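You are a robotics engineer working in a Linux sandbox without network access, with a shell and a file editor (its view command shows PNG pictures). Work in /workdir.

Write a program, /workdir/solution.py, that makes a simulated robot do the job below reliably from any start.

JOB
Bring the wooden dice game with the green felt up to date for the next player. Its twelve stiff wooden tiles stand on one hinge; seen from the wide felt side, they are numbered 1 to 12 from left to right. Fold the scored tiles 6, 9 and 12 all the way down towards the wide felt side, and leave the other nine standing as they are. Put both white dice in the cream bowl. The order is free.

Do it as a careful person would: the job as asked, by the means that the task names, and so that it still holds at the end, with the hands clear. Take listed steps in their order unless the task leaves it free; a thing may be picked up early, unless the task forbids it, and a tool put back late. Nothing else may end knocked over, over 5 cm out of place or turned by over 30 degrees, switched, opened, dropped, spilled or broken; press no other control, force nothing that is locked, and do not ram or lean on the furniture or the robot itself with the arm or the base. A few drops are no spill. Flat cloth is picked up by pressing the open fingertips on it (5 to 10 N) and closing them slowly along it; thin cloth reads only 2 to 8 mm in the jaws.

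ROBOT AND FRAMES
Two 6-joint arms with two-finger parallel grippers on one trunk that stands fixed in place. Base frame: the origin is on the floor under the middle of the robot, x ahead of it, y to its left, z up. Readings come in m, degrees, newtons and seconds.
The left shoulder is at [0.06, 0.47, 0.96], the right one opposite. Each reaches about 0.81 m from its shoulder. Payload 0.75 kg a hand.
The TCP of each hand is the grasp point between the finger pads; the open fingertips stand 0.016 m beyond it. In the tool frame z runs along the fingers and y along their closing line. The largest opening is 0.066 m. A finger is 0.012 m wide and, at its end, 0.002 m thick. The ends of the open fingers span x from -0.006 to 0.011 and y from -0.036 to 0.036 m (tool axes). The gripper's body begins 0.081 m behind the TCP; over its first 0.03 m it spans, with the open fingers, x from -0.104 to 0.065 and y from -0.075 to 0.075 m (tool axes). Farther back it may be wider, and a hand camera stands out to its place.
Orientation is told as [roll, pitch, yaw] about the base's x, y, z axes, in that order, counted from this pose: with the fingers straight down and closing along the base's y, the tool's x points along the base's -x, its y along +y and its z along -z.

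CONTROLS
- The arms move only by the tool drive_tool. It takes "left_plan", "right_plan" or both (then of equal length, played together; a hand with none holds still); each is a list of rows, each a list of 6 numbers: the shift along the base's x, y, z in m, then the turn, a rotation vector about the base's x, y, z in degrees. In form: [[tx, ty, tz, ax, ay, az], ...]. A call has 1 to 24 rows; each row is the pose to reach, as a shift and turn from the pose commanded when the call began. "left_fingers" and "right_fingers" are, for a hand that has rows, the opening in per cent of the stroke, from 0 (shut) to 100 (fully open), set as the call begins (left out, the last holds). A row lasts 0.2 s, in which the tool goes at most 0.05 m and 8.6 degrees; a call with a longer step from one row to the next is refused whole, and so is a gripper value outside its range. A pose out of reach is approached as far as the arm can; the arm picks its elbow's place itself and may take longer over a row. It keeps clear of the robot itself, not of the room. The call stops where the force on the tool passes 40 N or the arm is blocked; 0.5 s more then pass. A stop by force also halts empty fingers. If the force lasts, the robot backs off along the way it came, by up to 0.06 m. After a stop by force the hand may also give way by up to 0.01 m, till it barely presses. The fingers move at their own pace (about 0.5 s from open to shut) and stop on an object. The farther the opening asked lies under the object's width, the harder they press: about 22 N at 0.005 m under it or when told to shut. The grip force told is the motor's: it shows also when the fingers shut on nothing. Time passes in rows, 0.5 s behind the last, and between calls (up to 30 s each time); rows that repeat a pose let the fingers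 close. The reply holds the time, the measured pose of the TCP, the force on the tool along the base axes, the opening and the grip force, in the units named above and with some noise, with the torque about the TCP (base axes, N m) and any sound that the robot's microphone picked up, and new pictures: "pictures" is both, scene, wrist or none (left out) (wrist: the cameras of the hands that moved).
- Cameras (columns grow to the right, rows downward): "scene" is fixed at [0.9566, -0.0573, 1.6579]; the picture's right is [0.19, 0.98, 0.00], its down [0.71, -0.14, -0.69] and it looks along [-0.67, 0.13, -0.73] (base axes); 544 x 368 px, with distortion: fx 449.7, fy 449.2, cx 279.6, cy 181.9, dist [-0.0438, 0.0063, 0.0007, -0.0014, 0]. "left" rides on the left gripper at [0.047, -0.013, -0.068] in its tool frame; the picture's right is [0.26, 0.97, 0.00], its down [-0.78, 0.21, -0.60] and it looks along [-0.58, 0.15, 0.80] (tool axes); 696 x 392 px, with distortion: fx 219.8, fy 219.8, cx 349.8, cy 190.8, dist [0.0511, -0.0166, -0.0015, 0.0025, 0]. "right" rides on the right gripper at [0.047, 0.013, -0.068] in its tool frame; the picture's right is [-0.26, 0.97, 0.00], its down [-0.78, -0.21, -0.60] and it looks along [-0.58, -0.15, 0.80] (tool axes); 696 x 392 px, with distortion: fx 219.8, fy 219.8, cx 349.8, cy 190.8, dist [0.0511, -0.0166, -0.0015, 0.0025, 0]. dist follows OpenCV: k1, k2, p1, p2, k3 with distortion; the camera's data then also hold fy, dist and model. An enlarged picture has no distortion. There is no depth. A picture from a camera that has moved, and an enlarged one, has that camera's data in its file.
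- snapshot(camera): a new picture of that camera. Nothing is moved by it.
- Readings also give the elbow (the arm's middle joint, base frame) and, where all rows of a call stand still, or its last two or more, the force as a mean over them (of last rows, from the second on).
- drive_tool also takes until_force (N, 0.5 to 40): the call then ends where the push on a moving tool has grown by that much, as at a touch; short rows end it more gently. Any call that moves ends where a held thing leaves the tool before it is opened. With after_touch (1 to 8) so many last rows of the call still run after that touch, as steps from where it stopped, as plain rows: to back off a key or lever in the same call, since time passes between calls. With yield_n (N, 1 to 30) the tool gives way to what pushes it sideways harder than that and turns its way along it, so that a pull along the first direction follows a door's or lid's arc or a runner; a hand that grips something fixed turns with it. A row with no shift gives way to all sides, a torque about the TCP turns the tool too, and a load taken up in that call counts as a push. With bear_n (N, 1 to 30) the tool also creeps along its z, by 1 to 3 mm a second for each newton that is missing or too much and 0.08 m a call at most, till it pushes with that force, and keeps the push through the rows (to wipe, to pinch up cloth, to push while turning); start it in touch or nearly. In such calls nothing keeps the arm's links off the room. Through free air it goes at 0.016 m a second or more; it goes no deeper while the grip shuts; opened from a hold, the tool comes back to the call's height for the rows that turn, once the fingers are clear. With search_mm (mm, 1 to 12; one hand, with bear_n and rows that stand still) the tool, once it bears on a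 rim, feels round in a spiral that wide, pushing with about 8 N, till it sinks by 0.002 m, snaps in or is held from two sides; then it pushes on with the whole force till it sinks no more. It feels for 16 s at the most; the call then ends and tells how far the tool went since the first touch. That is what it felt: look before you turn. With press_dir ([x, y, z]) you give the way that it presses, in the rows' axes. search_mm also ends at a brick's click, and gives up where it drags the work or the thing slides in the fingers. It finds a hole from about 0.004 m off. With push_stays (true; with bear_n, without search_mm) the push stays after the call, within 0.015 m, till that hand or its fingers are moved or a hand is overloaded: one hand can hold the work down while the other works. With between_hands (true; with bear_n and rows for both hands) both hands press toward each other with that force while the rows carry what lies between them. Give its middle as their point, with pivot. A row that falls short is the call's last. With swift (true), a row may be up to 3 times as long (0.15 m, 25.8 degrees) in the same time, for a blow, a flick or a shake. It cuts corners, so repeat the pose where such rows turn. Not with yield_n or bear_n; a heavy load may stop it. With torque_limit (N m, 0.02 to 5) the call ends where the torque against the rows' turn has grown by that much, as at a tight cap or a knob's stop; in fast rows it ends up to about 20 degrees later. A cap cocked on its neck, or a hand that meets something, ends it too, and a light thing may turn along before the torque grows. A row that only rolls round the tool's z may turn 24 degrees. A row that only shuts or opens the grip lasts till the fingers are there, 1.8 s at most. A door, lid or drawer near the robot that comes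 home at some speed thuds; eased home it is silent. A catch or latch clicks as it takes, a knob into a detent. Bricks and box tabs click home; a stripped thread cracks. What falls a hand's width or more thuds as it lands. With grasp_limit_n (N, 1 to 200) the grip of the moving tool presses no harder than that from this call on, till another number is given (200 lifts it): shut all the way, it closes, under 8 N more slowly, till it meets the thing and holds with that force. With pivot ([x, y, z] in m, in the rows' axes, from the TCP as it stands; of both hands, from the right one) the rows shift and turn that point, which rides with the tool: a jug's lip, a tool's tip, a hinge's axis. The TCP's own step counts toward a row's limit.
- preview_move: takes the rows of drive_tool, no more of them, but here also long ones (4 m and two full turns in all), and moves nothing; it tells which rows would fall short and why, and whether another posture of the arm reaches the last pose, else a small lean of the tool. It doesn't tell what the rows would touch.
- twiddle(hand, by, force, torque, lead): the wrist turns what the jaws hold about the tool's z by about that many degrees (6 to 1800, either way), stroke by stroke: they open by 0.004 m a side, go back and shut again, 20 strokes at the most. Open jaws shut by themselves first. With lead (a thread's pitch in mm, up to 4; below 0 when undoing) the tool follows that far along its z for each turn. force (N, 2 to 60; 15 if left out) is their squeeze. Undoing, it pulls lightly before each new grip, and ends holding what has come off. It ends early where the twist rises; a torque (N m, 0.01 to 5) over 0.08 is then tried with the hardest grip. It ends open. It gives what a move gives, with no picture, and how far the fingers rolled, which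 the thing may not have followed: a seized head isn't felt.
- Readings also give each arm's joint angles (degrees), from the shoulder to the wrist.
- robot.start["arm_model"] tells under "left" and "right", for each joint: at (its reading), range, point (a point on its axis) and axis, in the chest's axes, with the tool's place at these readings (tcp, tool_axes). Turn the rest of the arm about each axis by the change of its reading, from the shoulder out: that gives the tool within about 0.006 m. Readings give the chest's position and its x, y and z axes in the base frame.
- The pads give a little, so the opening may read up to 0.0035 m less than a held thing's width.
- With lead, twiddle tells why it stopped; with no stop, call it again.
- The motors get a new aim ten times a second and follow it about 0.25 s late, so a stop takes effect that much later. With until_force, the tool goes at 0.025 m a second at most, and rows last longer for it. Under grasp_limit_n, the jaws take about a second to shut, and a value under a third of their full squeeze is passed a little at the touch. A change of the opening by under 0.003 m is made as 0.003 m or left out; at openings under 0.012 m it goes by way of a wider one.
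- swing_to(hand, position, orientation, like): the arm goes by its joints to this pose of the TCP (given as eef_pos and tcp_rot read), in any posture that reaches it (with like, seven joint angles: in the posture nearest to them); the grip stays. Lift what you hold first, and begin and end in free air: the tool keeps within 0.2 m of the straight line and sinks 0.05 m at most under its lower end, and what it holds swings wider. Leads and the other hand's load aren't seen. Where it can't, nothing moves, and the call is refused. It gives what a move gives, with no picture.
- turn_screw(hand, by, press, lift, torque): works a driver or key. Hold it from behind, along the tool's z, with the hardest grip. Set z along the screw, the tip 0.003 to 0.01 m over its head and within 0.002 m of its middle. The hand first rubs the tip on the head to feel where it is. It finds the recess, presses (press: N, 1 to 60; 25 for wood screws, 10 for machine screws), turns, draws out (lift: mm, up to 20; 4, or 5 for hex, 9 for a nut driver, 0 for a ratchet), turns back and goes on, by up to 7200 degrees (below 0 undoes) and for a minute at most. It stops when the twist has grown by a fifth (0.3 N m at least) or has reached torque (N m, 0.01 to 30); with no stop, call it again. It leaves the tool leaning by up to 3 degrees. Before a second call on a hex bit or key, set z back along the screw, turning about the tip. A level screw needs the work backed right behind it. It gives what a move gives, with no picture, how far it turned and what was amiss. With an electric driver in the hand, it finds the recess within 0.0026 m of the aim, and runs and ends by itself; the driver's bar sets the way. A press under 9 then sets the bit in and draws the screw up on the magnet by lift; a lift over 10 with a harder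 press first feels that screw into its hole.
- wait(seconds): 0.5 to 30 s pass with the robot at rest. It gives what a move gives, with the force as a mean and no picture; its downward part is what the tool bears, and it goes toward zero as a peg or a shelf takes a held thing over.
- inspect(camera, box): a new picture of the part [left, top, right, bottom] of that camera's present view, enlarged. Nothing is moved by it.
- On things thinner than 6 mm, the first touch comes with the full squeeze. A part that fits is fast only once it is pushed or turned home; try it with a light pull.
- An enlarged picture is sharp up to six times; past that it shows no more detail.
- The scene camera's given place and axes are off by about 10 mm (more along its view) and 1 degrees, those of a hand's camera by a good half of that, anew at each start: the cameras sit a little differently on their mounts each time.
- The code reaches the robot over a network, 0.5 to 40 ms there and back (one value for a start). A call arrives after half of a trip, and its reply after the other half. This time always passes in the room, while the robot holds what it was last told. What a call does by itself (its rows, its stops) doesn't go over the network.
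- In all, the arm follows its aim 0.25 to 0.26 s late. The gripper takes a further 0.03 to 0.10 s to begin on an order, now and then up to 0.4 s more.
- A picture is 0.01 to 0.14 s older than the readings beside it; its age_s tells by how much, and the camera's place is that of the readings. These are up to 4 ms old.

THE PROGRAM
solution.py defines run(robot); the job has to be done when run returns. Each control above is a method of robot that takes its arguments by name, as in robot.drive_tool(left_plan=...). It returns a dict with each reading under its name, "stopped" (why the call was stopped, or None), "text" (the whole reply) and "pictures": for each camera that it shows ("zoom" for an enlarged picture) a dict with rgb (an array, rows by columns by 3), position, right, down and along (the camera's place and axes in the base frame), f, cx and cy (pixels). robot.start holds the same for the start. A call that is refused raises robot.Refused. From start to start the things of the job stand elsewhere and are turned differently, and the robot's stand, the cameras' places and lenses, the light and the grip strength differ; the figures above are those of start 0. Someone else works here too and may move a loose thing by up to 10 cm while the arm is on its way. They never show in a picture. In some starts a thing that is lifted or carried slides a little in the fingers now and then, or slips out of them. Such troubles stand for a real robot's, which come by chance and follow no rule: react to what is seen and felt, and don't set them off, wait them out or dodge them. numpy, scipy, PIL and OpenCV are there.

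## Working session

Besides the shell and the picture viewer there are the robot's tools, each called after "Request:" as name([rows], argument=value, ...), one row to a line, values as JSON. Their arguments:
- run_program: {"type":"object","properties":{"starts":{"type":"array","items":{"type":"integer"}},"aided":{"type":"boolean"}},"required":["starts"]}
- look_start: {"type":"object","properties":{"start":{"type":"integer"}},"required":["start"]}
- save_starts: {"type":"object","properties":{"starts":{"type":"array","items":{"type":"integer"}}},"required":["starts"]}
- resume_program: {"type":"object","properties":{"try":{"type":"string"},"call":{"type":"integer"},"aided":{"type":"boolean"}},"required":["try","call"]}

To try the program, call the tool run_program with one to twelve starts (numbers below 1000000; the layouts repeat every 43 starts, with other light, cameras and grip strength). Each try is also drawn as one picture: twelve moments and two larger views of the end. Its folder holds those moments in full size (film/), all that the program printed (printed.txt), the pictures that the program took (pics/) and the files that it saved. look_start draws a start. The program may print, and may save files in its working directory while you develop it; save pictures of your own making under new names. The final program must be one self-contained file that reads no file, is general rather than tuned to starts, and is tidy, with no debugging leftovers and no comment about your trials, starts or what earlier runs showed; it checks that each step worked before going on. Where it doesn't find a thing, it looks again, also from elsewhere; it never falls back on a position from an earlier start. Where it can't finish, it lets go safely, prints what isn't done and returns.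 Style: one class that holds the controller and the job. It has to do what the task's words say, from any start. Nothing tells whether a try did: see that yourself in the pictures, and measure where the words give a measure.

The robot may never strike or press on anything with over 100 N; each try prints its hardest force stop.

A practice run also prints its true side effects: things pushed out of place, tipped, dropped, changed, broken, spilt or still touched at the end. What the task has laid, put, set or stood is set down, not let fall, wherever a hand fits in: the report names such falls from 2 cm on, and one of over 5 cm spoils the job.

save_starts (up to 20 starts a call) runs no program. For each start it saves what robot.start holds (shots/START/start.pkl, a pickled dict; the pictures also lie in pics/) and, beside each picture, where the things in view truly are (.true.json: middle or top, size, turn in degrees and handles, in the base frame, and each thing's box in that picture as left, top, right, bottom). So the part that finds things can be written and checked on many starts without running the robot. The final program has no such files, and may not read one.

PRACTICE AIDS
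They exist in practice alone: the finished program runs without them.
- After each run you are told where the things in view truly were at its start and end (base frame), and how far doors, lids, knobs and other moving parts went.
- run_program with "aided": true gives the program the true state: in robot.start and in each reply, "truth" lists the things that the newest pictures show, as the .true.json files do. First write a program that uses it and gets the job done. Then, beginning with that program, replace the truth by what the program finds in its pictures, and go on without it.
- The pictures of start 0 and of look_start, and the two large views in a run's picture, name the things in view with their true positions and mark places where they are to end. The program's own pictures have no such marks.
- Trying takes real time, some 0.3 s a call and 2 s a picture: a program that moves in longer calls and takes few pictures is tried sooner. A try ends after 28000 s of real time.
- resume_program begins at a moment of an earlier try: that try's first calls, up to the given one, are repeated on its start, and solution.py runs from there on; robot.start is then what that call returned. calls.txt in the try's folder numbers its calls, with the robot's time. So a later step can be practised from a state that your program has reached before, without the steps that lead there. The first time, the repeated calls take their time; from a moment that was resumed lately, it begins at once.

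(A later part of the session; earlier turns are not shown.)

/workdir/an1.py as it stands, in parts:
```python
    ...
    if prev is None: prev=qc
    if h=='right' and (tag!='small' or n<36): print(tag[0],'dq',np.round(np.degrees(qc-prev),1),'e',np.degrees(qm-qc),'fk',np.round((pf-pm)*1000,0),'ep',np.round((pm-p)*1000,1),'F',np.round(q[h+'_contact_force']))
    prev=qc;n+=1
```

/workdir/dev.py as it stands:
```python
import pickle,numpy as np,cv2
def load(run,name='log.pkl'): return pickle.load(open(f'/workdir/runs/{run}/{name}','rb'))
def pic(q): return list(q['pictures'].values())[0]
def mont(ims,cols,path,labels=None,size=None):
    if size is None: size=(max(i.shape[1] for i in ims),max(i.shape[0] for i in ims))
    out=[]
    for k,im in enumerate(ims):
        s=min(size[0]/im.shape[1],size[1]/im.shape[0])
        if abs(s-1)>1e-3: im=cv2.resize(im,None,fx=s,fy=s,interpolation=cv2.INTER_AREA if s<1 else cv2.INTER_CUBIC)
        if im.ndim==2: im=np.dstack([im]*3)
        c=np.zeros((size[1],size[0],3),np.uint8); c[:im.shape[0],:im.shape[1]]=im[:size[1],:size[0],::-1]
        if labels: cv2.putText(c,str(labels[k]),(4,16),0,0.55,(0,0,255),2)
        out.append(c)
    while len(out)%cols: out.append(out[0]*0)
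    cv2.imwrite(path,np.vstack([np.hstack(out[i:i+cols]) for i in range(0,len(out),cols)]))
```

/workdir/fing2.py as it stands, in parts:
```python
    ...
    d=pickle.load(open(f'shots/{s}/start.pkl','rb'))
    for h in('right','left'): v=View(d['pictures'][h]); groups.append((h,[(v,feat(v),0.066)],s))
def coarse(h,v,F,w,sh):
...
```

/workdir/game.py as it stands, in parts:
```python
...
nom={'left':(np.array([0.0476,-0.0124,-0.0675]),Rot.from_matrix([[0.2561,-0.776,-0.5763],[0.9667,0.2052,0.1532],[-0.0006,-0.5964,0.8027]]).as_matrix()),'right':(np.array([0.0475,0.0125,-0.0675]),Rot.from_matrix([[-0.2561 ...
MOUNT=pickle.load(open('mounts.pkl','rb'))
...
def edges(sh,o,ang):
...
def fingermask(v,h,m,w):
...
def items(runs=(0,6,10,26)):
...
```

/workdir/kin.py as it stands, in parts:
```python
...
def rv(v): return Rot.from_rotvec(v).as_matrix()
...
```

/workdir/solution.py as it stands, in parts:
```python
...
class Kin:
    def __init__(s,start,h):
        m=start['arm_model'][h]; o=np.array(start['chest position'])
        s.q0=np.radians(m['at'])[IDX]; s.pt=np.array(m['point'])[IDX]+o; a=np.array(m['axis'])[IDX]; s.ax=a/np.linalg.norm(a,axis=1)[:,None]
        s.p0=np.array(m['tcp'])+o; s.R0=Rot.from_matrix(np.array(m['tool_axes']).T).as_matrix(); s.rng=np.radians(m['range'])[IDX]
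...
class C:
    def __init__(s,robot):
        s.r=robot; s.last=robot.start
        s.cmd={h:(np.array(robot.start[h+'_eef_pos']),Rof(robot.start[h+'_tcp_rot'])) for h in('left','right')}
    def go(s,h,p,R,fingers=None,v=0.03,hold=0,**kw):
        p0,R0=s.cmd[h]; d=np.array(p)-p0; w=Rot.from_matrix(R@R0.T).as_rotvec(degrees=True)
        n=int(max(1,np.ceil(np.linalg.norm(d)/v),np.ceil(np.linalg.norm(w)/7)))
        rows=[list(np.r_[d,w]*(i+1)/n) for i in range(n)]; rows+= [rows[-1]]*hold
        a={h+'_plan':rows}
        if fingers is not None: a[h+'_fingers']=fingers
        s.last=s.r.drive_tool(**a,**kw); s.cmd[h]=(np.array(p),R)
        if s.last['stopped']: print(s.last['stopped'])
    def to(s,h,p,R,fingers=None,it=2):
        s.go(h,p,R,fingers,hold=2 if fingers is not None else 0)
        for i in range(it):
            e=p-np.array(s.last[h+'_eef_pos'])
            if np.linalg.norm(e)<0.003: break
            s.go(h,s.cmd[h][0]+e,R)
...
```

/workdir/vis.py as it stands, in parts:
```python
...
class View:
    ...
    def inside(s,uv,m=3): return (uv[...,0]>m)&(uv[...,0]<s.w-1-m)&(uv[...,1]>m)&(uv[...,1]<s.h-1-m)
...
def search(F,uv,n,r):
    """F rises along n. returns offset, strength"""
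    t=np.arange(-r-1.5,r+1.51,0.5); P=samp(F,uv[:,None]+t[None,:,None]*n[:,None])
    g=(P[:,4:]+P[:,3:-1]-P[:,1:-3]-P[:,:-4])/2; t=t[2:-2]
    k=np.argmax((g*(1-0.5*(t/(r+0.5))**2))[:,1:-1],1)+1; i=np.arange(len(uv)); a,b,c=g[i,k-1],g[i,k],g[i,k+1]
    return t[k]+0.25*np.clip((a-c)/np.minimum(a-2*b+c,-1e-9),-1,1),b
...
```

View /workdir/v1.png

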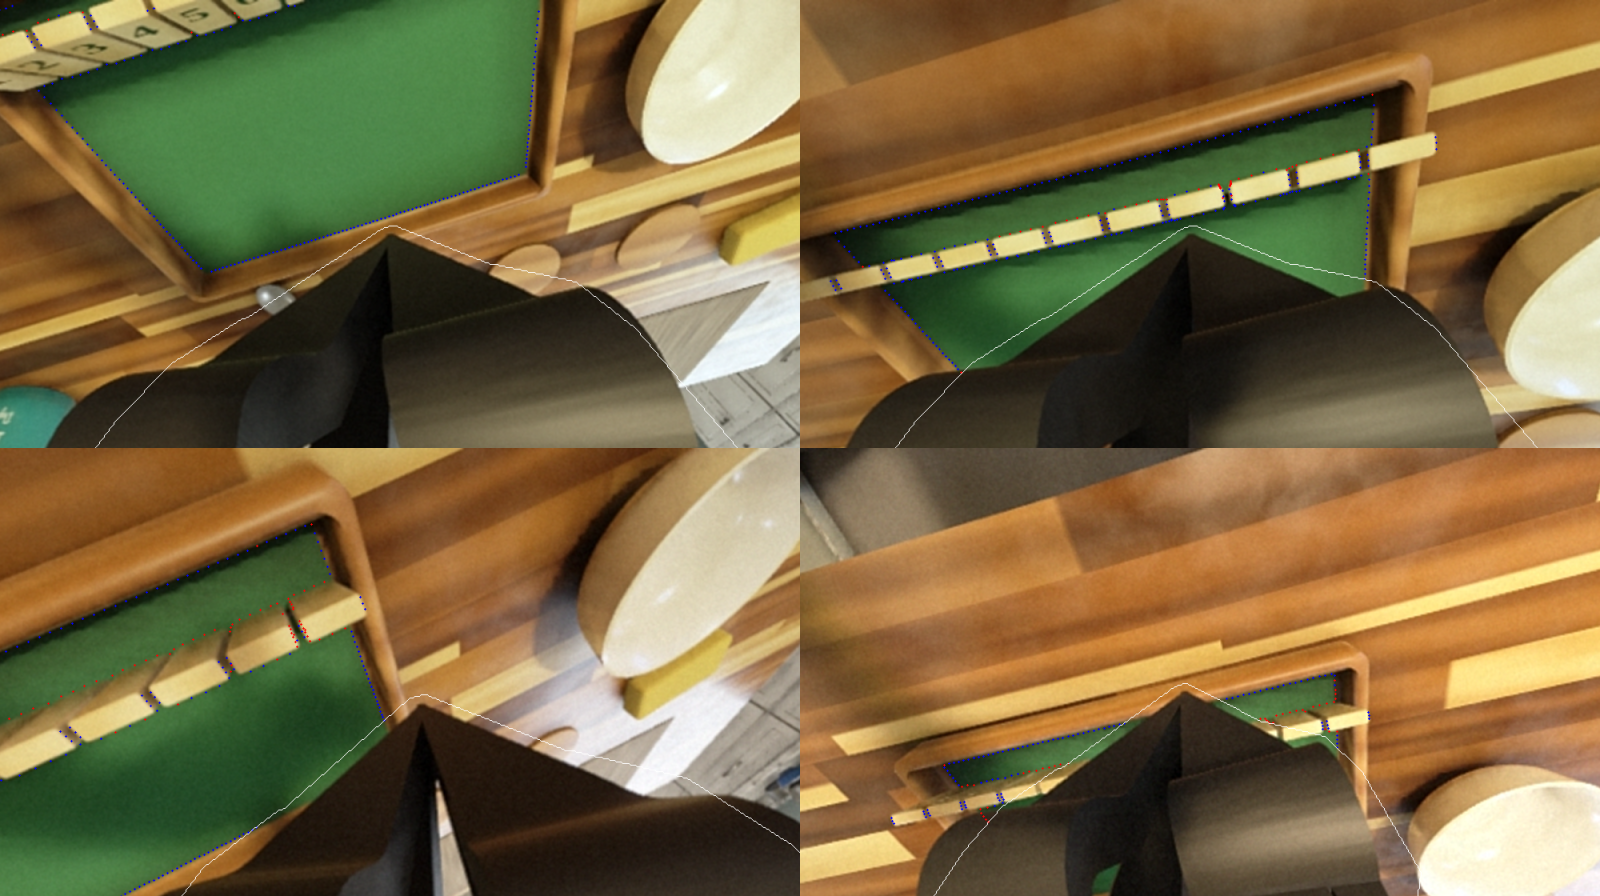

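```bash
cd /workdir
cat > body.py <<'E'
from game import *
def outline(v,X,step=3):
    """X cam-frame cloud of a convex body -> (i,j,t) interpolation on the hull"""
    n=(X[:,:2]/X[:,2:]).astype(np.float32); H=cv2.convexHull(n,returnPoints=False)[:,0]; uv=v.pix(X[H]); seg=np.linalg.norm(np.roll(uv,-1,0)-uv,axis=1); c=np.r_[0,np.cumsum(seg)]
    s=np.linspace(0,c[-1],90,endpoint=False); k=np.searchsorted(c,s,'right')-1
    return H[k],np.roll(H,-1)[k],((s-c[k])/seg[k])[:,None]
def sil(v,X,ijt):
    i,j,t=ijt; return v.pix(X[i]*(1-t)+X[j]*t)
def normals(uv):
    t=np.roll(uv,-1,0)-np.roll(uv,1,0); n=t[:,::-1]*[1,-1]; n/=np.linalg.norm(n,axis=1)[:,None]; return n*np.sign(((uv.mean(0)-uv)*n).sum(1))[:,None]
def white(v):
    f=cv2.GaussianBlur(v.rgb.astype(np.float32),(0,0),0.7); return (f[...,2]+10)/(f[...,0]+10),f[...,2]/255
A=np.linspace(0,2*np.pi,72,endpoint=False)
ZS=np.array([0.0,0.012,0.024,0.036,0.048,0.057,0.061])
def bowl(rs): return np.array([[r*np.cos(a),r*np.sin(a),z] for r,z in zip(rs,ZS) for a in A])
def cube(h,r):
    i=np.arange(150)+0.5; z=1-2*i/150; S=np.c_[np.sqrt(1-z*z)*np.cos(i*2.39996),np.sqrt(1-z*z)*np.sin(i*2.39996),z]; S=np.vstack([S,np.eye(3)*0.999+1e-3,-np.eye(3)*0.999-1e-3])
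    return np.vstack([np.array([a,b,c])*(h-r)+S[(S*[a,b,c]>=-0.01).all(1)]*r for a in(-1,1) for b in(-1,1) for c in(-1,1)])
def views(tags,runs=(0,6,10,26)):
    for s in runs:
        st,L=load(f'005_start{s}')
        for t,l,q in L:
            if t not in tags: continue
            v=View(pic(q)); h=min(('left','right'),key=lambda h:np.linalg.norm(v.pos-l[h+'_eef_pos'])); m=MOUNT[s,h]; Rt=v.R@nom[h][1].T; pt=v.pos-Rt@nom[h][0]
            yield dict(s=s,h=h,v=v,st=st,mask=fingermask(v,h,m,l[h+'_opening']),o=pt+Rt@(nom[h][0]+m[:3]),R=Rt@rv(m[3:])@nom[h][1],pt=pt,Rt=Rt,tag=t)
def joint(IT,cloud,sh,sig,radii,ch):
    for a in IT: a['d']=np.zeros(6); a['F']=white(a['v'])[ch]
    def cam(a,sh,d): return ((cloud(sh)@rv([0,0,a['yaw']]).T+a['c']+d[:3]-a['pt'])@rv(d[3:])+a['pt']-a['o'])@a['R']
    nf=len(sh); sh0=sh.copy(); S=np.array([0.003]*3+[0.05]*3)
    for k,r in enumerate(radii):
        N=nf+6*len(IT); H=np.zeros((N,N)); b=np.zeros(N)
        for i,a in enumerate(IT):
            v=a['v']; X=cam(a,sh,a['d']); ijt=outline(v,X); uv=sil(v,X,ijt); n=normals(uv); ok=v.inside(uv); ok[ok]=a['mask'][uv[ok,1].astype(int),uv[ok,0].astype(int)]==0
            off,stn=search(a['F'],uv,n,r); ok&=stn>0.05; tg=uv+off[:,None]*n; a['uv']=uv; a['in']=ok&(abs(off)<1.5)
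            res=lambda x:((sil(v,cam(a,x[:nf],x[nf:]),ijt)-tg)*n).sum(1)[ok]
            x=np.r_[sh,a['d']]; r0=res(x); J=np.array([(res(x+1e-6*e)-r0)/1e-6 for e in np.eye(nf+6)]).T; W=1/(1+(r0/(r/3))**2)/(r/3)**2
            ix=np.r_[0:nf,nf+6*i:nf+6+6*i]; H[np.ix_(ix,ix)]+=J.T@(W[:,None]*J)+np.diag(np.r_[[0]*nf,1/S**2]); b[ix]+=J.T@(W*r0)+np.r_[[0]*nf,a['d']/S**2]
        w=1/sig**2*(1e4 if r>8 else 1); H[:nf,:nf]+=np.diag(w); b[:nf]+=w*(sh-sh0)
        d=-np.linalg.solve(H,b); sh=sh+d[:nf]
        for i,a in enumerate(IT): a['d']=a['d']+d[nf+6*i:nf+6+6*i]
    ims=[]
    for a in IT:
        print(a['s'],a['h'],a['tag'],a['in'].sum(),np.round(a['d'][:3]*1000,1),np.round(np.degrees(a['d'][3:]),1))
        im=a['v'].rgb.copy()
        for u,g in zip(a['uv'],a['in']): cv2.circle(im,tuple(np.round(u).astype(int)),1,(0,0,255) if g else (255,0,0),-1)
        ims.append(im)
    print(sh); return ims
if __name__=='__main__':
    IT=list(views(['bowl']))+[a for a in views(['game'],(0,26))][1:20:3]
    for a in IT: a['c']=np.array([t for t in a['st']['truth'] if t['name']=='bowl'][0]['centre']); a['c'][2]=0.92; a['yaw']=0
    ims=joint(IT,bowl,np.array([0.03,0.042,0.053,0.061,0.066,0.069,0.069]),np.array([0.005]*6+[0.0002]),(30,24,20,14,10,8,6,4,4,3,3,2,2),1)
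    out=[ims[0],ims[3],ims[-4]]
    IT=list(views(['diez']))
    for a in IT:
        t=min([t for t in a['st']['truth'] if t['name']=='dice'],key=lambda t:np.linalg.norm(np.cross(t['centre']-a['pt'],a['Rt'][:,2]))); a['c']=np.array(t['centre']); a['yaw']=np.radians(t['yaw'])
    ims=joint(IT,lambda s:cube(*s),np.array([0.008,0.002]),np.array([1e-5,0.001]),(70,60,50,30,20,14,10,8,6,4,4,3,3),0)
    mont(out+[ims[0],ims[5],ims[9]],3,'v1.png',size=(560,316))
E
python3 body.py | sed 's/  */ /g'
```

```text
0 right bowl 31 [-0.7 -0.5 -0.5] [ 2.5 0.9 -0.8]
0 right bowl 45 [-4.7 -6.3 -4. ] [-0. 0.3 -1.2]
0 left bowl 67 [ 1.4 -2.6 1.2] [-3.5 0.8 1.6]
0 left bowl 45 [-2.5 -1.2 0.2] [-4.2 1.2 1.9]
6 left bowl 69 [ 2.3 -1.5 0.7] [-3.1 -1.3 -0.3]
6 left bowl 47 [ 1.3 -1.8 -1.1] [-3.4 -2. 0.8]
10 right bowl 58 [ 2.3 -0.4 1.8] [3.1 0.8 2.2]
10 right bowl 64 [ 0.2 -2. 1.1] [2.1 1.8 0.4]
10 left bowl 78 [ 1.9 -2.6 3.5] [-2.2 0.9 -0.1]
10 left bowl 51 [ 0.3 -3. 2.1] [-2.8 0.6 0.8]
26 right bowl 80 [4.6 3.1 3. ] [ 2.4 0.9 -0.2]
26 right bowl 62 [2.5 4.5 1.4] [ 2.9 0.7 -0.9]
0 right game 36 [-1.8 -6.9 0.9] [ 1. -0.1 0.1]
0 right game 15 [-0.2 -0.6 -0.6] [ 3.7 3.4 -0.1]
0 right game 20 [-0. 6.7 1.4] [ 3.9 12.9 -6.7]
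26 right game 20 [1. 0.5 0. ] [0.3 1.6 2.5]
26 right game 61 [-5. -7.1 -6.4] [2.1 3.2 1.4]
26 right game 8 [-0.1 -1.5 -0.2] [-1. 0.7 1.6]
26 right game 37 [1.9 1.2 0.6] [2.8 1.9 2.2]
[0.0267 0.0422 0.0549 0.0606 0.066 0.0694 0.0692]
0 left diez 90 [-0.1 1. 0.9] [-1.5 1.2 1.2]
0 left diez 87 [0.7 0.4 0.7] [-1.6 1.6 2.3]
0 left diez 90 [-0.1 1.2 2.7] [-1.9 1.9 2.7]
0 left diez 87 [0.6 0.7 1. ] [-2.1 1.9 3.3]
6 left diez 82 [-1.5 2.3 0.2] [-2. 0.9 -0.9]
6 left diez 83 [-0. 1.4 0.1] [-2.2 1.1 -0.3]
6 left diez 90 [-0.8 1.5 1.8] [-2.2 0.3 -0.4]
6 left diez 81 [-0.5 1.2 1.2] [-2.3 0.6 0.5]
10 right diez 88 [ 1.3 -3.8 3.3] [2.8 1.8 2. ]
10 right diez 79 [ 1. -4.4 1.4] [2.7 1.8 1.5]
10 left diez 87 [-0.8 0.4 1.9] [-0.9 1.6 -0.8]
10 left diez 88 [-0.8 -1. 1.2] [-1.4 2.2 -0.3]
26 right diez 90 [-0.9 2.8 1.9] [-0.1 4.1 1.9]
26 right diez 83 [0.2 3.8 0.3] [0. 4. 1.1]
26 left diez 87 [-2.7 -0.8 0.9] [-1.9 2.1 -0.6]
26 left diez 90 [-0.7 -1.4 -0.5] [-2.7 1.7 0.1]
[0.008 0.0025]
```

View /workdir/v1.png

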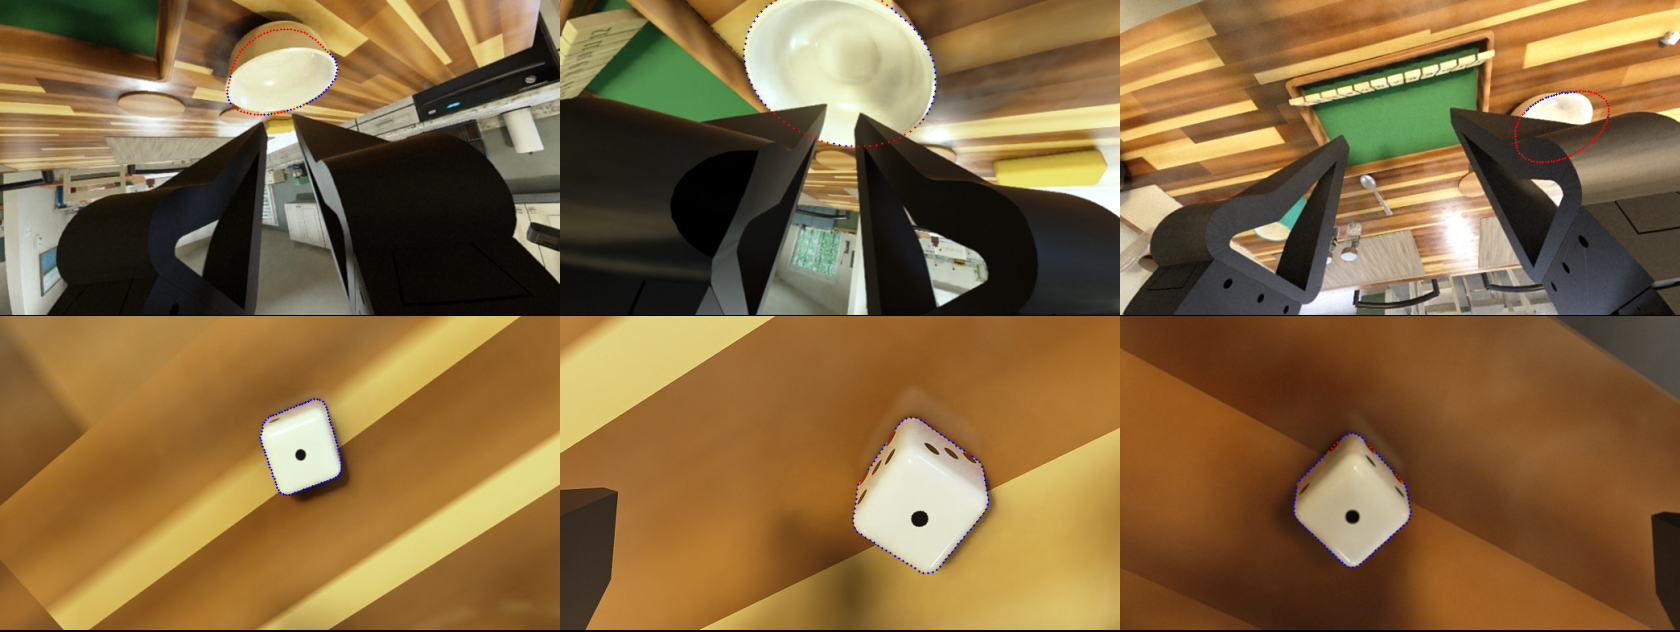

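```bash
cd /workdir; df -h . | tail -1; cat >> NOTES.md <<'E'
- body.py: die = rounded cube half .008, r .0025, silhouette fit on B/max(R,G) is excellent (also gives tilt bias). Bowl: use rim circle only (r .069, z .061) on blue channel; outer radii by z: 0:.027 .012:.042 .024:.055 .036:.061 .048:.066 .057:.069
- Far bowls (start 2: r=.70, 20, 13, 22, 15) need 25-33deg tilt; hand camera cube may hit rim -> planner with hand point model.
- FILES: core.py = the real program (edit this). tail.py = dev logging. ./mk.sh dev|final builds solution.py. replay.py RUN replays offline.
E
cat > core.py <<'E'
"""Fold tiles 6, 9 and 12 of the dice game and put both dice in the bowl.

Things are found by fitting their known shapes to the edges in the pictures.
Each hand camera is first calibrated on its own fingers, so that a thing is
measured from the fingertip itself, and the fingertip is then steered there on
the arm's readings. Lengths are in metres, angles in radians unless named.
"""
from types import SimpleNamespace

import cv2
import numpy as np
from scipy.ndimage import map_coordinates, maximum_filter
from scipy.spatial.transform import Rotation

SCORED = (12, 9, 6)
DICE = 2
HANDS = ("left", "right")
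SIDE = {"left": 1, "right": -1}
UP = np.array([0.0, 0.0, 1.0])

# The hand, in the tool frame.
STRAIGHT_DOWN = np.diag([-1.0, 1.0, -1.0])
TIP = np.array([0.002, 0.0, 0.016])
STROKE = 0.066
CAMERA_PLACE = {hand: np.array([0.0475, -0.0125 * s, -0.0675]) for hand, s in SIDE.items()}
CAMERA_AXES = {
    hand: Rotation.from_matrix([[0.2561 * s, -0.7759, -0.5765],
                                [0.9666, 0.2056 * s, 0.1527 * s],
                                [-0.0007, -0.5964, 0.8027]]).as_matrix()
    for hand, s in SIDE.items()}

# The game. Its origin lies under its middle, x runs from the hinge across the
# wide felt and y from tile 1 to tile 12.
GAME_HALF = np.array([0.11, 0.17])
FELT_HALF = np.array([0.0955, 0.156])
FELT_HEIGHT = 0.0075
WALL_OFFSET, WALL_HEIGHT, WALL_ROUND = 0.0081, 0.030, 0.005
HINGE = np.array([-0.070, 0.0, 0.028])
TILE_PITCH = 0.026
TILE_LOW = np.array([-0.0046, -0.0115, -0.0047])
TILE_HIGH = np.array([0.0046, 0.0115, 0.0434])
TILE_LEAN_DEG, FOLDED_DEG = 20.0, 120.0
# The fingertip's way round the hinge (x, z), from behind a tile to flat on it.
FOLD_PATH = ((-0.036, 0.030), (-0.014, 0.031), (0.008, 0.029), (0.023, 0.020),
             (0.032, 0.007), (0.034, -0.004))

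DIE_HALF, DIE_ROUND = 0.008, 0.0025
BOWL_RADIUS, BOWL_HEIGHT = 0.069, 0.061
# The bowl's inner wall (radius, height).
BOWL_WALL = np.array([[0.0, 0.009], [0.026, 0.009], [0.040, 0.016], [0.051, 0.027],
                      [0.058, 0.039], [0.063, 0.051], [0.068, 0.061]])

COUNTER_GUESS = 0.92
TRAVEL_HEIGHT = 0.115
PICK_OPENING, RELEASE_OPENING = 0.044, 0.028
# The part of the counter that is searched, as a grid.
CELL = 0.002
GRID = np.stack(np.meshgrid(np.arange(0.20, 0.86, CELL), np.arange(-0.80, 0.70, CELL),
                            indexing="ij"), -1)


# ---------------------------------------------------------------- geometry

def turn(vector):
    return Rotation.from_rotvec(vector).as_matrix()


def turn_of(matrix):
    return Rotation.from_matrix(matrix).as_rotvec()


def unit(vectors):
    return vectors / (np.linalg.norm(vectors, axis=-1, keepdims=True) + 1e-12)


def flat(angle):
    return np.stack([np.cos(angle), np.sin(angle), np.zeros_like(angle)], -1)


def bearing(vector):
    return np.arctan2(vector[1], vector[0])


def apart(a, b):
    """The horizontal distance between two points."""
    return np.linalg.norm((a - b)[..., :2], axis=-1)


def leaning(heading, tilt_deg, toward):
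    """The tool with its camera facing `heading` and its tip swung out `toward` a bearing."""
    return turn(np.radians(tilt_deg) * flat(toward - np.pi / 2)) @ turn(heading * UP) @ STRAIGHT_DOWN


def box_distance(points, low, high):
    beyond = np.maximum(low - points, points - high)
    return np.linalg.norm(np.maximum(beyond, 0), axis=-1) + np.minimum(beyond.max(-1), 0)


def tile_frame(number, angle_deg):
    """The hinge point and the axes of a tile, in the game's frame."""
    return (HINGE + [0, (number - 6.5) * TILE_PITCH, 0],
            turn([0, np.radians(angle_deg - TILE_LEAN_DEG), 0]))


def finger_hulls(opening):
    """The corners of the convex parts of both fingers: a wedge and a bulge each."""
    wedge = [[x, y, 0.017] for x in (-0.002, 0.0105) for y in (-0.001, 0.002)]
    wedge += [[x, y, -0.035] for x in (-0.020, 0.021) for y in (-0.001, 0.023)]
    bulge = [[x, y, z] for x in (-0.020, 0.021) for y, z in
             ((0, -0.028), (0.021, -0.028), (0.029, -0.036), (0.031, -0.045), (0.031, -0.06), (0, -0.06))]
    return [(np.array(part) + [0, opening / 2, 0]) * [1, side, 1]
            for side in (-1, 1) for part in (wedge, bulge)]


def hand_points(hand, opening):
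    """Points on the hand's surface above the fingertips, measured from TIP."""
    points = []
    for wedge, bulge in np.array(finger_hulls(opening), dtype=object).reshape(2, 2):
        points += [wedge[:4] + share * (wedge[4:] - wedge[:4]) for share in np.linspace(0.25, 1, 6)]
        points += [bulge, bulge[[3, 9]] - 0.03 * UP]
    block = np.array([[x, y, z] for x in (-1, 0, 1) for y in (-1, 0, 1) for z in (-1, 0, 1)])
    points.append(CAMERA_PLACE[hand] + [0.005, 0, -0.007] + block * 0.012)
    points.append([[x, y, -0.081] for x in (-0.035, 0, 0.035) for y in np.linspace(-0.075, 0.075, 7)])
    points.append([[x, y, -0.081] for x in (-0.104, -0.07) for y in (-0.025, 0, 0.025)])
    return np.vstack(points) - TIP


# ---------------------------------------------------------------- pictures

def project(view, points):
    local = (points - view.pos) @ view.rot
    x, y = np.moveaxis(local[..., :2] / np.maximum(local[..., 2:], 1e-4), -1, 0)
    k1, k2, p1, p2, k3 = view.dist
    r = np.minimum(x * x + y * y, 3.6)
    gain = 1 + r * (k1 + r * (k2 + r * k3))
    return view.centre + view.focal * np.stack([x * gain + 2 * p1 * x * y + p2 * (r + 2 * x * x),
                                                y * gain + 2 * p2 * x * y + p1 * (r + 2 * y * y)], -1)


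def rays(view, pixels):
    lens = np.array([[view.focal[0], 0, view.centre[0]], [0, view.focal[1], view.centre[1]], [0, 0, 1]])
    plane = cv2.undistortPoints(np.array(pixels, float).reshape(-1, 1, 2), lens, view.dist)[:, 0]
    return np.c_[plane, np.ones(len(plane))] @ view.rot.T


def on_plane(view, pixels, height):
    directions = rays(view, pixels)
    return view.pos + directions * (height - view.pos[2]) / np.minimum(directions[:, 2:], -1e-6)


def in_sight(view, points):
    """Which points lie in the picture and not behind the fingers."""
    pixels = project(view, points)
    inside = ((pixels > 3) & (pixels < np.array(view.hidden.shape[::-1]) - 4)).all(-1)
    index = np.where(inside[..., None], pixels, 0).astype(int)
    return inside & ((points - view.pos) @ view.rot[:, 2] > 0.015) & ~view.hidden[index[..., 1], index[..., 0]]


def pixels_per_metre(view, point):
    return view.focal[0] / max((point - view.pos) @ view.rot[:, 2], 0.02)


def sample(image, pixels):
    return map_coordinates(image, [pixels[..., 1], pixels[..., 0]], order=1, mode="nearest")


def edge_normals(view, points, tangents, toward=None):
    """Unit normals of edges in the picture, on the side that `toward` points to."""
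    pixels = project(view, points)
    normals = unit((project(view, points + 1e-4 * tangents) - pixels)[:, ::-1] * [1, -1])
    if toward is not None:
        normals *= np.sign(((project(view, points + 1e-4 * toward) - pixels) * normals).sum(1))[:, None]
    return normals


def find_steps(image, pixels, normals, radius):
    """Where the image rises most along each normal, and by how much."""
    along = np.arange(-radius - 1.5, radius + 1.51, 0.5)
    values = sample(image, pixels[:, None] + along[:, None] * normals[:, None])
    rise = (values[:, 4:] + values[:, 3:-1] - values[:, 1:-3] - values[:, :-4]) / 2
    along = along[2:-2]
    best = 1 + np.argmax((rise * (1 - 0.5 * (along / (radius + 0.5)) ** 2))[:, 1:-1], 1)
    before, peak, after = (rise[np.arange(len(best)), best + k] for k in (-1, 0, 1))
    between = (before - after) / np.minimum(before - 2 * peak + after, -1e-9)
    return along[best] + 0.25 * np.clip(between, -1, 1), peak


def best_shift(view, edges, shifts, gap):
    """The shift that puts a group of edges on the most contrast, and that contrast."""
    points, normals, image, least = edges
    pixels = project(view, points + shifts[:, None])
    contrast = sample(image, pixels + gap * normals) - sample(image, pixels - gap * normals)
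    score = np.clip(contrast, -3 * least, 3 * least).sum(1)
    return shifts[np.argmax(score)], score.max()


def fit_edges(view, origin, rot, outline, radii, spread, pivot=None):
    """Fit a shape's place to the picture's edges.

    `outline(view, origin, rot)` gives groups of (points, normals, image, least
    rise). The unknowns, with their prior `spread`, are the shape's shift (3),
    its turn about the vertical (1) and the camera's turn about `pivot` (3).
    """
    pivot = view.pivot if pivot is None else pivot
    weight = 1 / np.array(spread, float) ** 2

    def placed(x):
        return pivot + turn(x[4:]) @ (origin + x[:3] - pivot), turn(x[4:]) @ turn(x[3] * UP) @ rot

    x = np.zeros(7)
    good = np.zeros(0, bool)
    for radius in radii:
        at, axes = placed(x)
        groups = []
        for points, normals, image, least in outline(view, at, axes):
            pixels = project(view, points)
            offset, rise = find_steps(image, pixels, normals, radius)
            groups.append(((points - at) @ axes, normals, pixels + offset[:, None] * normals, rise > least))
        local, normals, targets, clear = (np.concatenate(part) for part in zip(*groups))

        def misses(x):
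            at, axes = placed(x)
            return ((project(view, at + local @ axes.T) - targets) * normals).sum(1)

        scale = max(0.7, radius / 4)
        for _ in range(3):
            miss = misses(x)
            slope = np.stack([(misses(x + 1e-6 * e) - miss) / 1e-6 for e in np.eye(7)], 1)
            trust = clear / (scale ** 2 + miss ** 2) / 4
            x = x - np.linalg.solve(slope.T @ (trust[:, None] * slope) + np.diag(weight),
                                    slope.T @ (trust * miss) + weight * x)
        good = clear & (np.abs(misses(x)) < radius / 2)
    return SimpleNamespace(origin=origin + x[:3], rot=turn(x[3] * UP) @ rot, skew=x[4:], seen=placed(x),
                           count=int(good.sum()), share=good.sum() / max(len(good), 1))


def from_above(view, image, height):
    """An image resampled on the search grid at a height; NaN where it isn't seen."""
    points = np.dstack([GRID, np.full(GRID.shape[:2], height)])
    return np.where(in_sight(view, points), sample(image, project(view, points)), np.nan).astype(np.float32)


def pale_spots(view, height, inner, outer, skip, least):
    """Places that are paler at radius `inner` than at `outer` nearly all round, best first."""
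    plan = from_above(view, view.blue, height)
    seen = np.isfinite(plan)
    plan = np.where(seen, cv2.blur(np.nan_to_num(plan), (3, 3))
                    / np.maximum(cv2.blur(seen.astype(np.float32), (3, 3)), 0.1), np.nan)
    pad = int(outer / CELL) + 1
    padded = np.pad(plan, pad, constant_values=np.nan)

    def shifted(offset):
        i, j = np.round(offset[:2] / CELL).astype(int) + pad
        return padded[i:i + plan.shape[0], j:j + plan.shape[1]]

    contrast = np.sort([shifted(inner * way) - shifted(outer * way)
                        for way in flat(np.arange(20) * np.pi / 10)], axis=0)
    score = np.where(np.isfinite(contrast[11]), contrast[skip], 0)
    score = cv2.GaussianBlur(score.astype(np.float32), (0, 0), 0.8)
    peaks = np.argwhere((score == maximum_filter(score, 11)) & (score > least))
    return [np.r_[GRID[i, j], height] for i, j in sorted(peaks, key=lambda p: -score[p[0], p[1]])]


# ---------------------------------------------------------------- outlines

def finger_outline(opening):
    """The three straight silhouette edges of each open fingertip."""
    lines = (([0.0094, 0.0002, 0.0161], [0.205, 0.422, -1], [1, 0.3, 1], np.linspace(0.002, 0.028, 14)),
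             ([0.0094, 0.0002, 0.0161], [-1, 0, 0], [0, -1, 0.3], np.linspace(0.0015, 0.009, 6)),
             ([-0.0009, 0.0002, 0.0161], [-0.33, 0.085, -1], [-0.3, -1, 0], np.linspace(0.002, 0.034, 14)))
    table = np.array([np.array([np.add(start, np.multiply(way, step)) + [0, opening / 2, 0], way, out])
                      * [1, side, 1] for side in (-1, 1) for start, way, out, steps in lines for step in steps])

    def outline(view, origin, rot):
        points, tangents, outward = np.moveaxis(table @ rot.T, 1, 0)
        points = points + origin
        return [(points, edge_normals(view, points, tangents, outward), view.light, 0.15)]
    return outline


def die_outline(view, origin, rot):
    ball = unit(np.array([p for p in np.ndindex(4, 4, 4) if any(p)], float))
    cloud = np.vstack([(DIE_HALF - DIE_ROUND + DIE_ROUND * ball) * (2 * np.array(corner) - 1)
                       for corner in np.ndindex(2, 2, 2)]) @ rot.T + origin
    hull = cv2.convexHull(project(view, cloud).astype(np.float32), returnPoints=False)[:, 0]
    ring = cloud[np.r_[hull, hull[0]]]
    length = np.r_[0, np.cumsum(np.linalg.norm(np.diff(project(view, ring), axis=0), axis=1))]
    steps = np.linspace(0, length[-1], 72, endpoint=False)
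    points = np.stack([np.interp(steps, length, axis) for axis in ring.T], 1)
    normals = edge_normals(view, points, np.roll(points, 1, 0) - np.roll(points, -1, 0), origin - points)
    seen = in_sight(view, points)
    return [(points[seen], normals[seen], view.white, 0.03)]


def rim_outline(view, origin, rot):
    spokes = flat(np.linspace(0, 2 * np.pi, 120, endpoint=False)) @ rot.T
    points = origin + BOWL_HEIGHT * rot[:, 2] + BOWL_RADIUS * spokes
    normals = edge_normals(view, points, np.cross(rot[:, 2], spokes), -spokes)
    seen = in_sight(view, points)
    return [(points[seen], normals[seen], view.blue, 0.04)]


def hits_box(eye, directions, low, high):
    first, second = (low - eye) / (directions + 1e-12), (high - eye) / (directions + 1e-12)
    return np.maximum(np.minimum(first, second).max(-1), 0) < np.maximum(first, second).min(-1)


def hits_tile(eye, directions, number, angle_deg):
    hinge, axes = tile_frame(number, angle_deg)
    return hits_box((eye - hinge) @ axes, directions @ axes, TILE_LOW, TILE_HIGH)


def meets_felt(eye, directions, angles):
    """Which rays, in the game's frame, reach the felt past the walls and the given tiles."""
    spot = eye + directions * (FELT_HEIGHT - eye[2]) / np.minimum(directions[:, 2:], -1e-6)
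    felt = (np.abs(spot[:, :2]) < FELT_HALF).all(1)
    for k in (0, 1):
        across, down = unit(directions[:, [k, 2]]).T
        for side in (-1, 1):
            wall = side * (FELT_HALF[k] + WALL_OFFSET)
            felt &= side * ((eye[k] - wall) * down + (WALL_HEIGHT - eye[2]) * across) > WALL_ROUND
    for number, angle in angles.items():
        felt[felt] = ~hits_tile(eye, directions[felt], number, angle)
    return felt


def game_outline(angles, with_gaps):
    """The borders of the felt as it is seen, and the gaps between the tiles' tops."""
    def outline(view, origin, rot):
        eye = (view.pos - origin) @ rot
        borders, gaps = [], []
        for k, side in ((0, -1), (0, 1), (1, -1), (1, 1)):
            across, along = np.eye(3)[k], np.eye(3)[1 - k]
            crest = side * (FELT_HALF[k] + WALL_OFFSET) * across + WALL_HEIGHT * UP
            sight = unit((crest - eye) * (across + UP))
            crest = crest + side * WALL_ROUND * (sight[2] * across - sight[k] * UP)
            for start in (side * FELT_HALF[k] * across + FELT_HEIGHT * UP, crest):
                borders += [(start + step * along, along)
                            for step in np.linspace(-1, 1, 70 - 24 * k) * (FELT_HALF[1 - k] - 0.006)]
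        for number, angle in angles.items():
            hinge, axes = tile_frame(number, angle)
            front, side_way, up = axes.T
            half, width, length = TILE_HIGH
            for edge in (half * front + length * up, -half * front + length * up, half * front + TILE_LOW[2] * up):
                borders += [(hinge + edge + step * side_way, side_way) for step in np.linspace(-0.008, 0.008, 4)]
            for side in (-1, 1):
                flank = hinge + side * width * side_way
                if angle > 45:
                    borders += [(flank + face * half * front + step * up, up)
                                for face in (-1, 1) for step in np.linspace(0.012, 0.039, 4)]
                else:
                    gaps += [(flank + (length - 0.0003) * up + step * front, front, -side * side_way)
                             for step in (-0.002, 0, 0.002)]

        points, tangents = np.moveaxis(np.array(borders) @ rot.T, 1, 0)
        seen = in_sight(view, points + origin)
        points, tangents = points[seen] + origin, tangents[seen]
        if not len(points):
            return [(points, np.zeros((0, 2)), view.green, 0.1)]
        pixels, normals = project(view, points), edge_normals(view, points, tangents)
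        a, b, c, d = (meets_felt(eye, rays(view, pixels + step * normals) @ rot, angles)
                      for step in (-2, -0.3, 0.3, 2))
        border = (a == b) & (c == d) & (a != d)
        groups = [(points[border], (normals * np.where(d, 1, -1)[:, None])[border], view.green, 0.1)]
        if with_gaps and gaps:
            points, tangents, inward = np.moveaxis(np.array(gaps) @ rot.T, 1, 0)
            points = points + origin
            normals = edge_normals(view, points, tangents, inward)
            width = ((project(view, points + TILE_PITCH * inward) - project(view, points)) * normals).sum(1)
            seen = in_sight(view, points) & (width > 12)
            groups.append((points[seen], normals[seen], view.light, 0.08))
        return groups
    return outline


def tile_angles(view, origin, rot, angles):
    """The angle of each tile that the picture shows well, from the felt that it covers."""
    rows, columns = np.nonzero(~view.hidden)
    keep = (rows + columns) % 2 == 0
    rows, columns = rows[keep], columns[keep]
    eye, directions = (view.pos - origin) @ rot, rays(view, np.c_[columns, rows]) @ rot
    over_felt = meets_felt(eye, directions, {})
    directions = directions[over_felt]
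    covered = np.where(view.green[rows, columns][over_felt] < 0.1, 1, -1)
    choices = np.arange(0, FOLDED_DEG + 1, 2.5)
    found = {}
    for number in 2 * sorted(angles):
        hinge = tile_frame(number, 0)[0]
        near = hits_box(eye - hinge, directions, np.array([-0.021, -0.012, -0.014]), np.array([0.045, 0.012, 0.045]))
        others = {n: a for n, a in {**angles, **found}.items() if n != number}
        near[near] = meets_felt(eye, directions[near], others)
        hit = np.array([hits_tile(eye, directions[near], number, angle) for angle in choices])
        score = hit @ covered[near]
        best = np.argmax(score)
        rivals = np.abs(choices - choices[best]) >= 15
        if score[best] - score[rivals].max() >= 15:
            found[number] = choices[best]
    return found


def dark_spots(view, region):
    """The middles of the small dark marks within a mask."""
    size = 2 * int(view.rgb.shape[0] / 30) + 1
    bright = view.rgb.max(2)
    ground = cv2.morphologyEx(bright, cv2.MORPH_CLOSE, np.ones((size, size), np.uint8))
    count, _, stats, middles = cv2.connectedComponentsWithStats(((bright < 0.6 * ground) & region).astype(np.uint8))
    return middles[1:][stats[1:, cv2.CC_STAT_AREA] >= 3]


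def polygon_mask(view, points):
    mask = np.zeros(view.rgb.shape[:2], np.uint8)
    if len(points):
        corners = np.clip(project(view, points), -4000, 4000).round().astype(np.int32)
        cv2.fillConvexPoly(mask, cv2.convexHull(corners), 1)
    return mask > 0


# ---------------------------------------------------------------- the job

class DiceGameJob:
    def __init__(self, robot):
        self.robot = robot
        self.state = robot.start
        self.arm = {}
        for hand in HANDS:
            model = robot.start["arm_model"][hand]
            shoulder, elbow, wrist = (np.array(model["point"][k]) for k in (1, 3, 5))
            self.arm[hand] = SimpleNamespace(
                shoulder=shoulder + robot.start["chest position"],
                span=np.linalg.norm(elbow - shoulder) + np.linalg.norm(wrist - elbow),
                hand_length=np.linalg.norm(np.array(model["tcp"]) - wrist) + TIP[2],
                wrist_limit=np.radians(model["range"][5][1]),
                camera_place=CAMERA_PLACE[hand], camera_axes=CAMERA_AXES[hand],
                calibrated=False, bias=np.eye(3), holding=False)
        self.counter = COUNTER_GUESS
        self.game = None
        self.angles = {number: 0.0 for number in range(1, 13)}
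        self.bowl = None
        self.dice = []
        self.placed = 0

    # ------------------------------------------------------------ moving

    def pose(self, hand):
        """The fingertip's place and the tool's axes, the latter with the measured bias."""
        read = Rotation.from_euler("xyz", self.state[hand + "_tcp_rot"], degrees=True).as_matrix() @ STRAIGHT_DOWN
        return self.state[hand + "_eef_pos"] + read @ TIP, self.arm[hand].bias @ read

    def opening(self, hand):
        return self.state[hand + "_opening"]

    def drive(self, hand, rows, **options):
        self.state = self.robot.drive_tool(**{hand + "_plan": [list(map(float, row)) for row in rows]}, **options)
        if self.arm[hand].holding and self.opening(hand) < DIE_HALF:
            self.arm[hand].holding = False
            raise RuntimeError("the die slipped out of the fingers")
        return self.state["stopped"]

    def grip(self, hand, opening):
        if abs(self.opening(hand) - opening) > 0.002:
            self.drive(hand, np.zeros((4, 6)), **{hand + "_fingers": 100 * opening / STROKE})

    def move(self, hand, tip, rot, within=0.006, tries=5, step=0.03):
        """Bring the fingertip to a place, adding what the soft joints fall short by."""
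        stops = 0
        for _ in range(tries):
            now, now_rot = self.pose(hand)
            spin = np.degrees(turn_of(self.arm[hand].bias.T @ rot @ now_rot.T @ self.arm[hand].bias))
            if np.linalg.norm(tip - now) < within and np.linalg.norm(spin) < 2.5:
                break
            shift = tip - now - (rot - now_rot) @ TIP
            count = int(max(np.linalg.norm(shift) / step, np.linalg.norm(spin) / 7)) + 1
            if self.drive(hand, np.outer(np.arange(1, min(count, 24) + 1) / count, np.r_[shift, spin])):
                stops += 1
                if stops > 1:
                    raise RuntimeError("the %s arm was stopped: %s" % (hand, self.state["stopped"]))
        return np.linalg.norm(tip - self.pose(hand)[0])

    def above(self, tip, rot, height=TRAVEL_HEIGHT):
        """The point back along the fingers that lies at a height over the counter."""
        return tip + rot[:, 2] * (self.counter + height - tip[2]) / rot[2, 2]

    def rise(self, hand):
        tip, rot = self.pose(hand)
        if tip[2] < self.counter + TRAVEL_HEIGHT - 0.02:
            goal = self.above(tip, rot)
            while self.strain(hand, goal, rot) > 10 and apart(goal, tip) < 0.15:
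                goal = goal - 0.005 * flat(self.azimuth(hand, goal))
            if self.move(hand, goal, rot, within=0.01, step=0.02) > 0.025:
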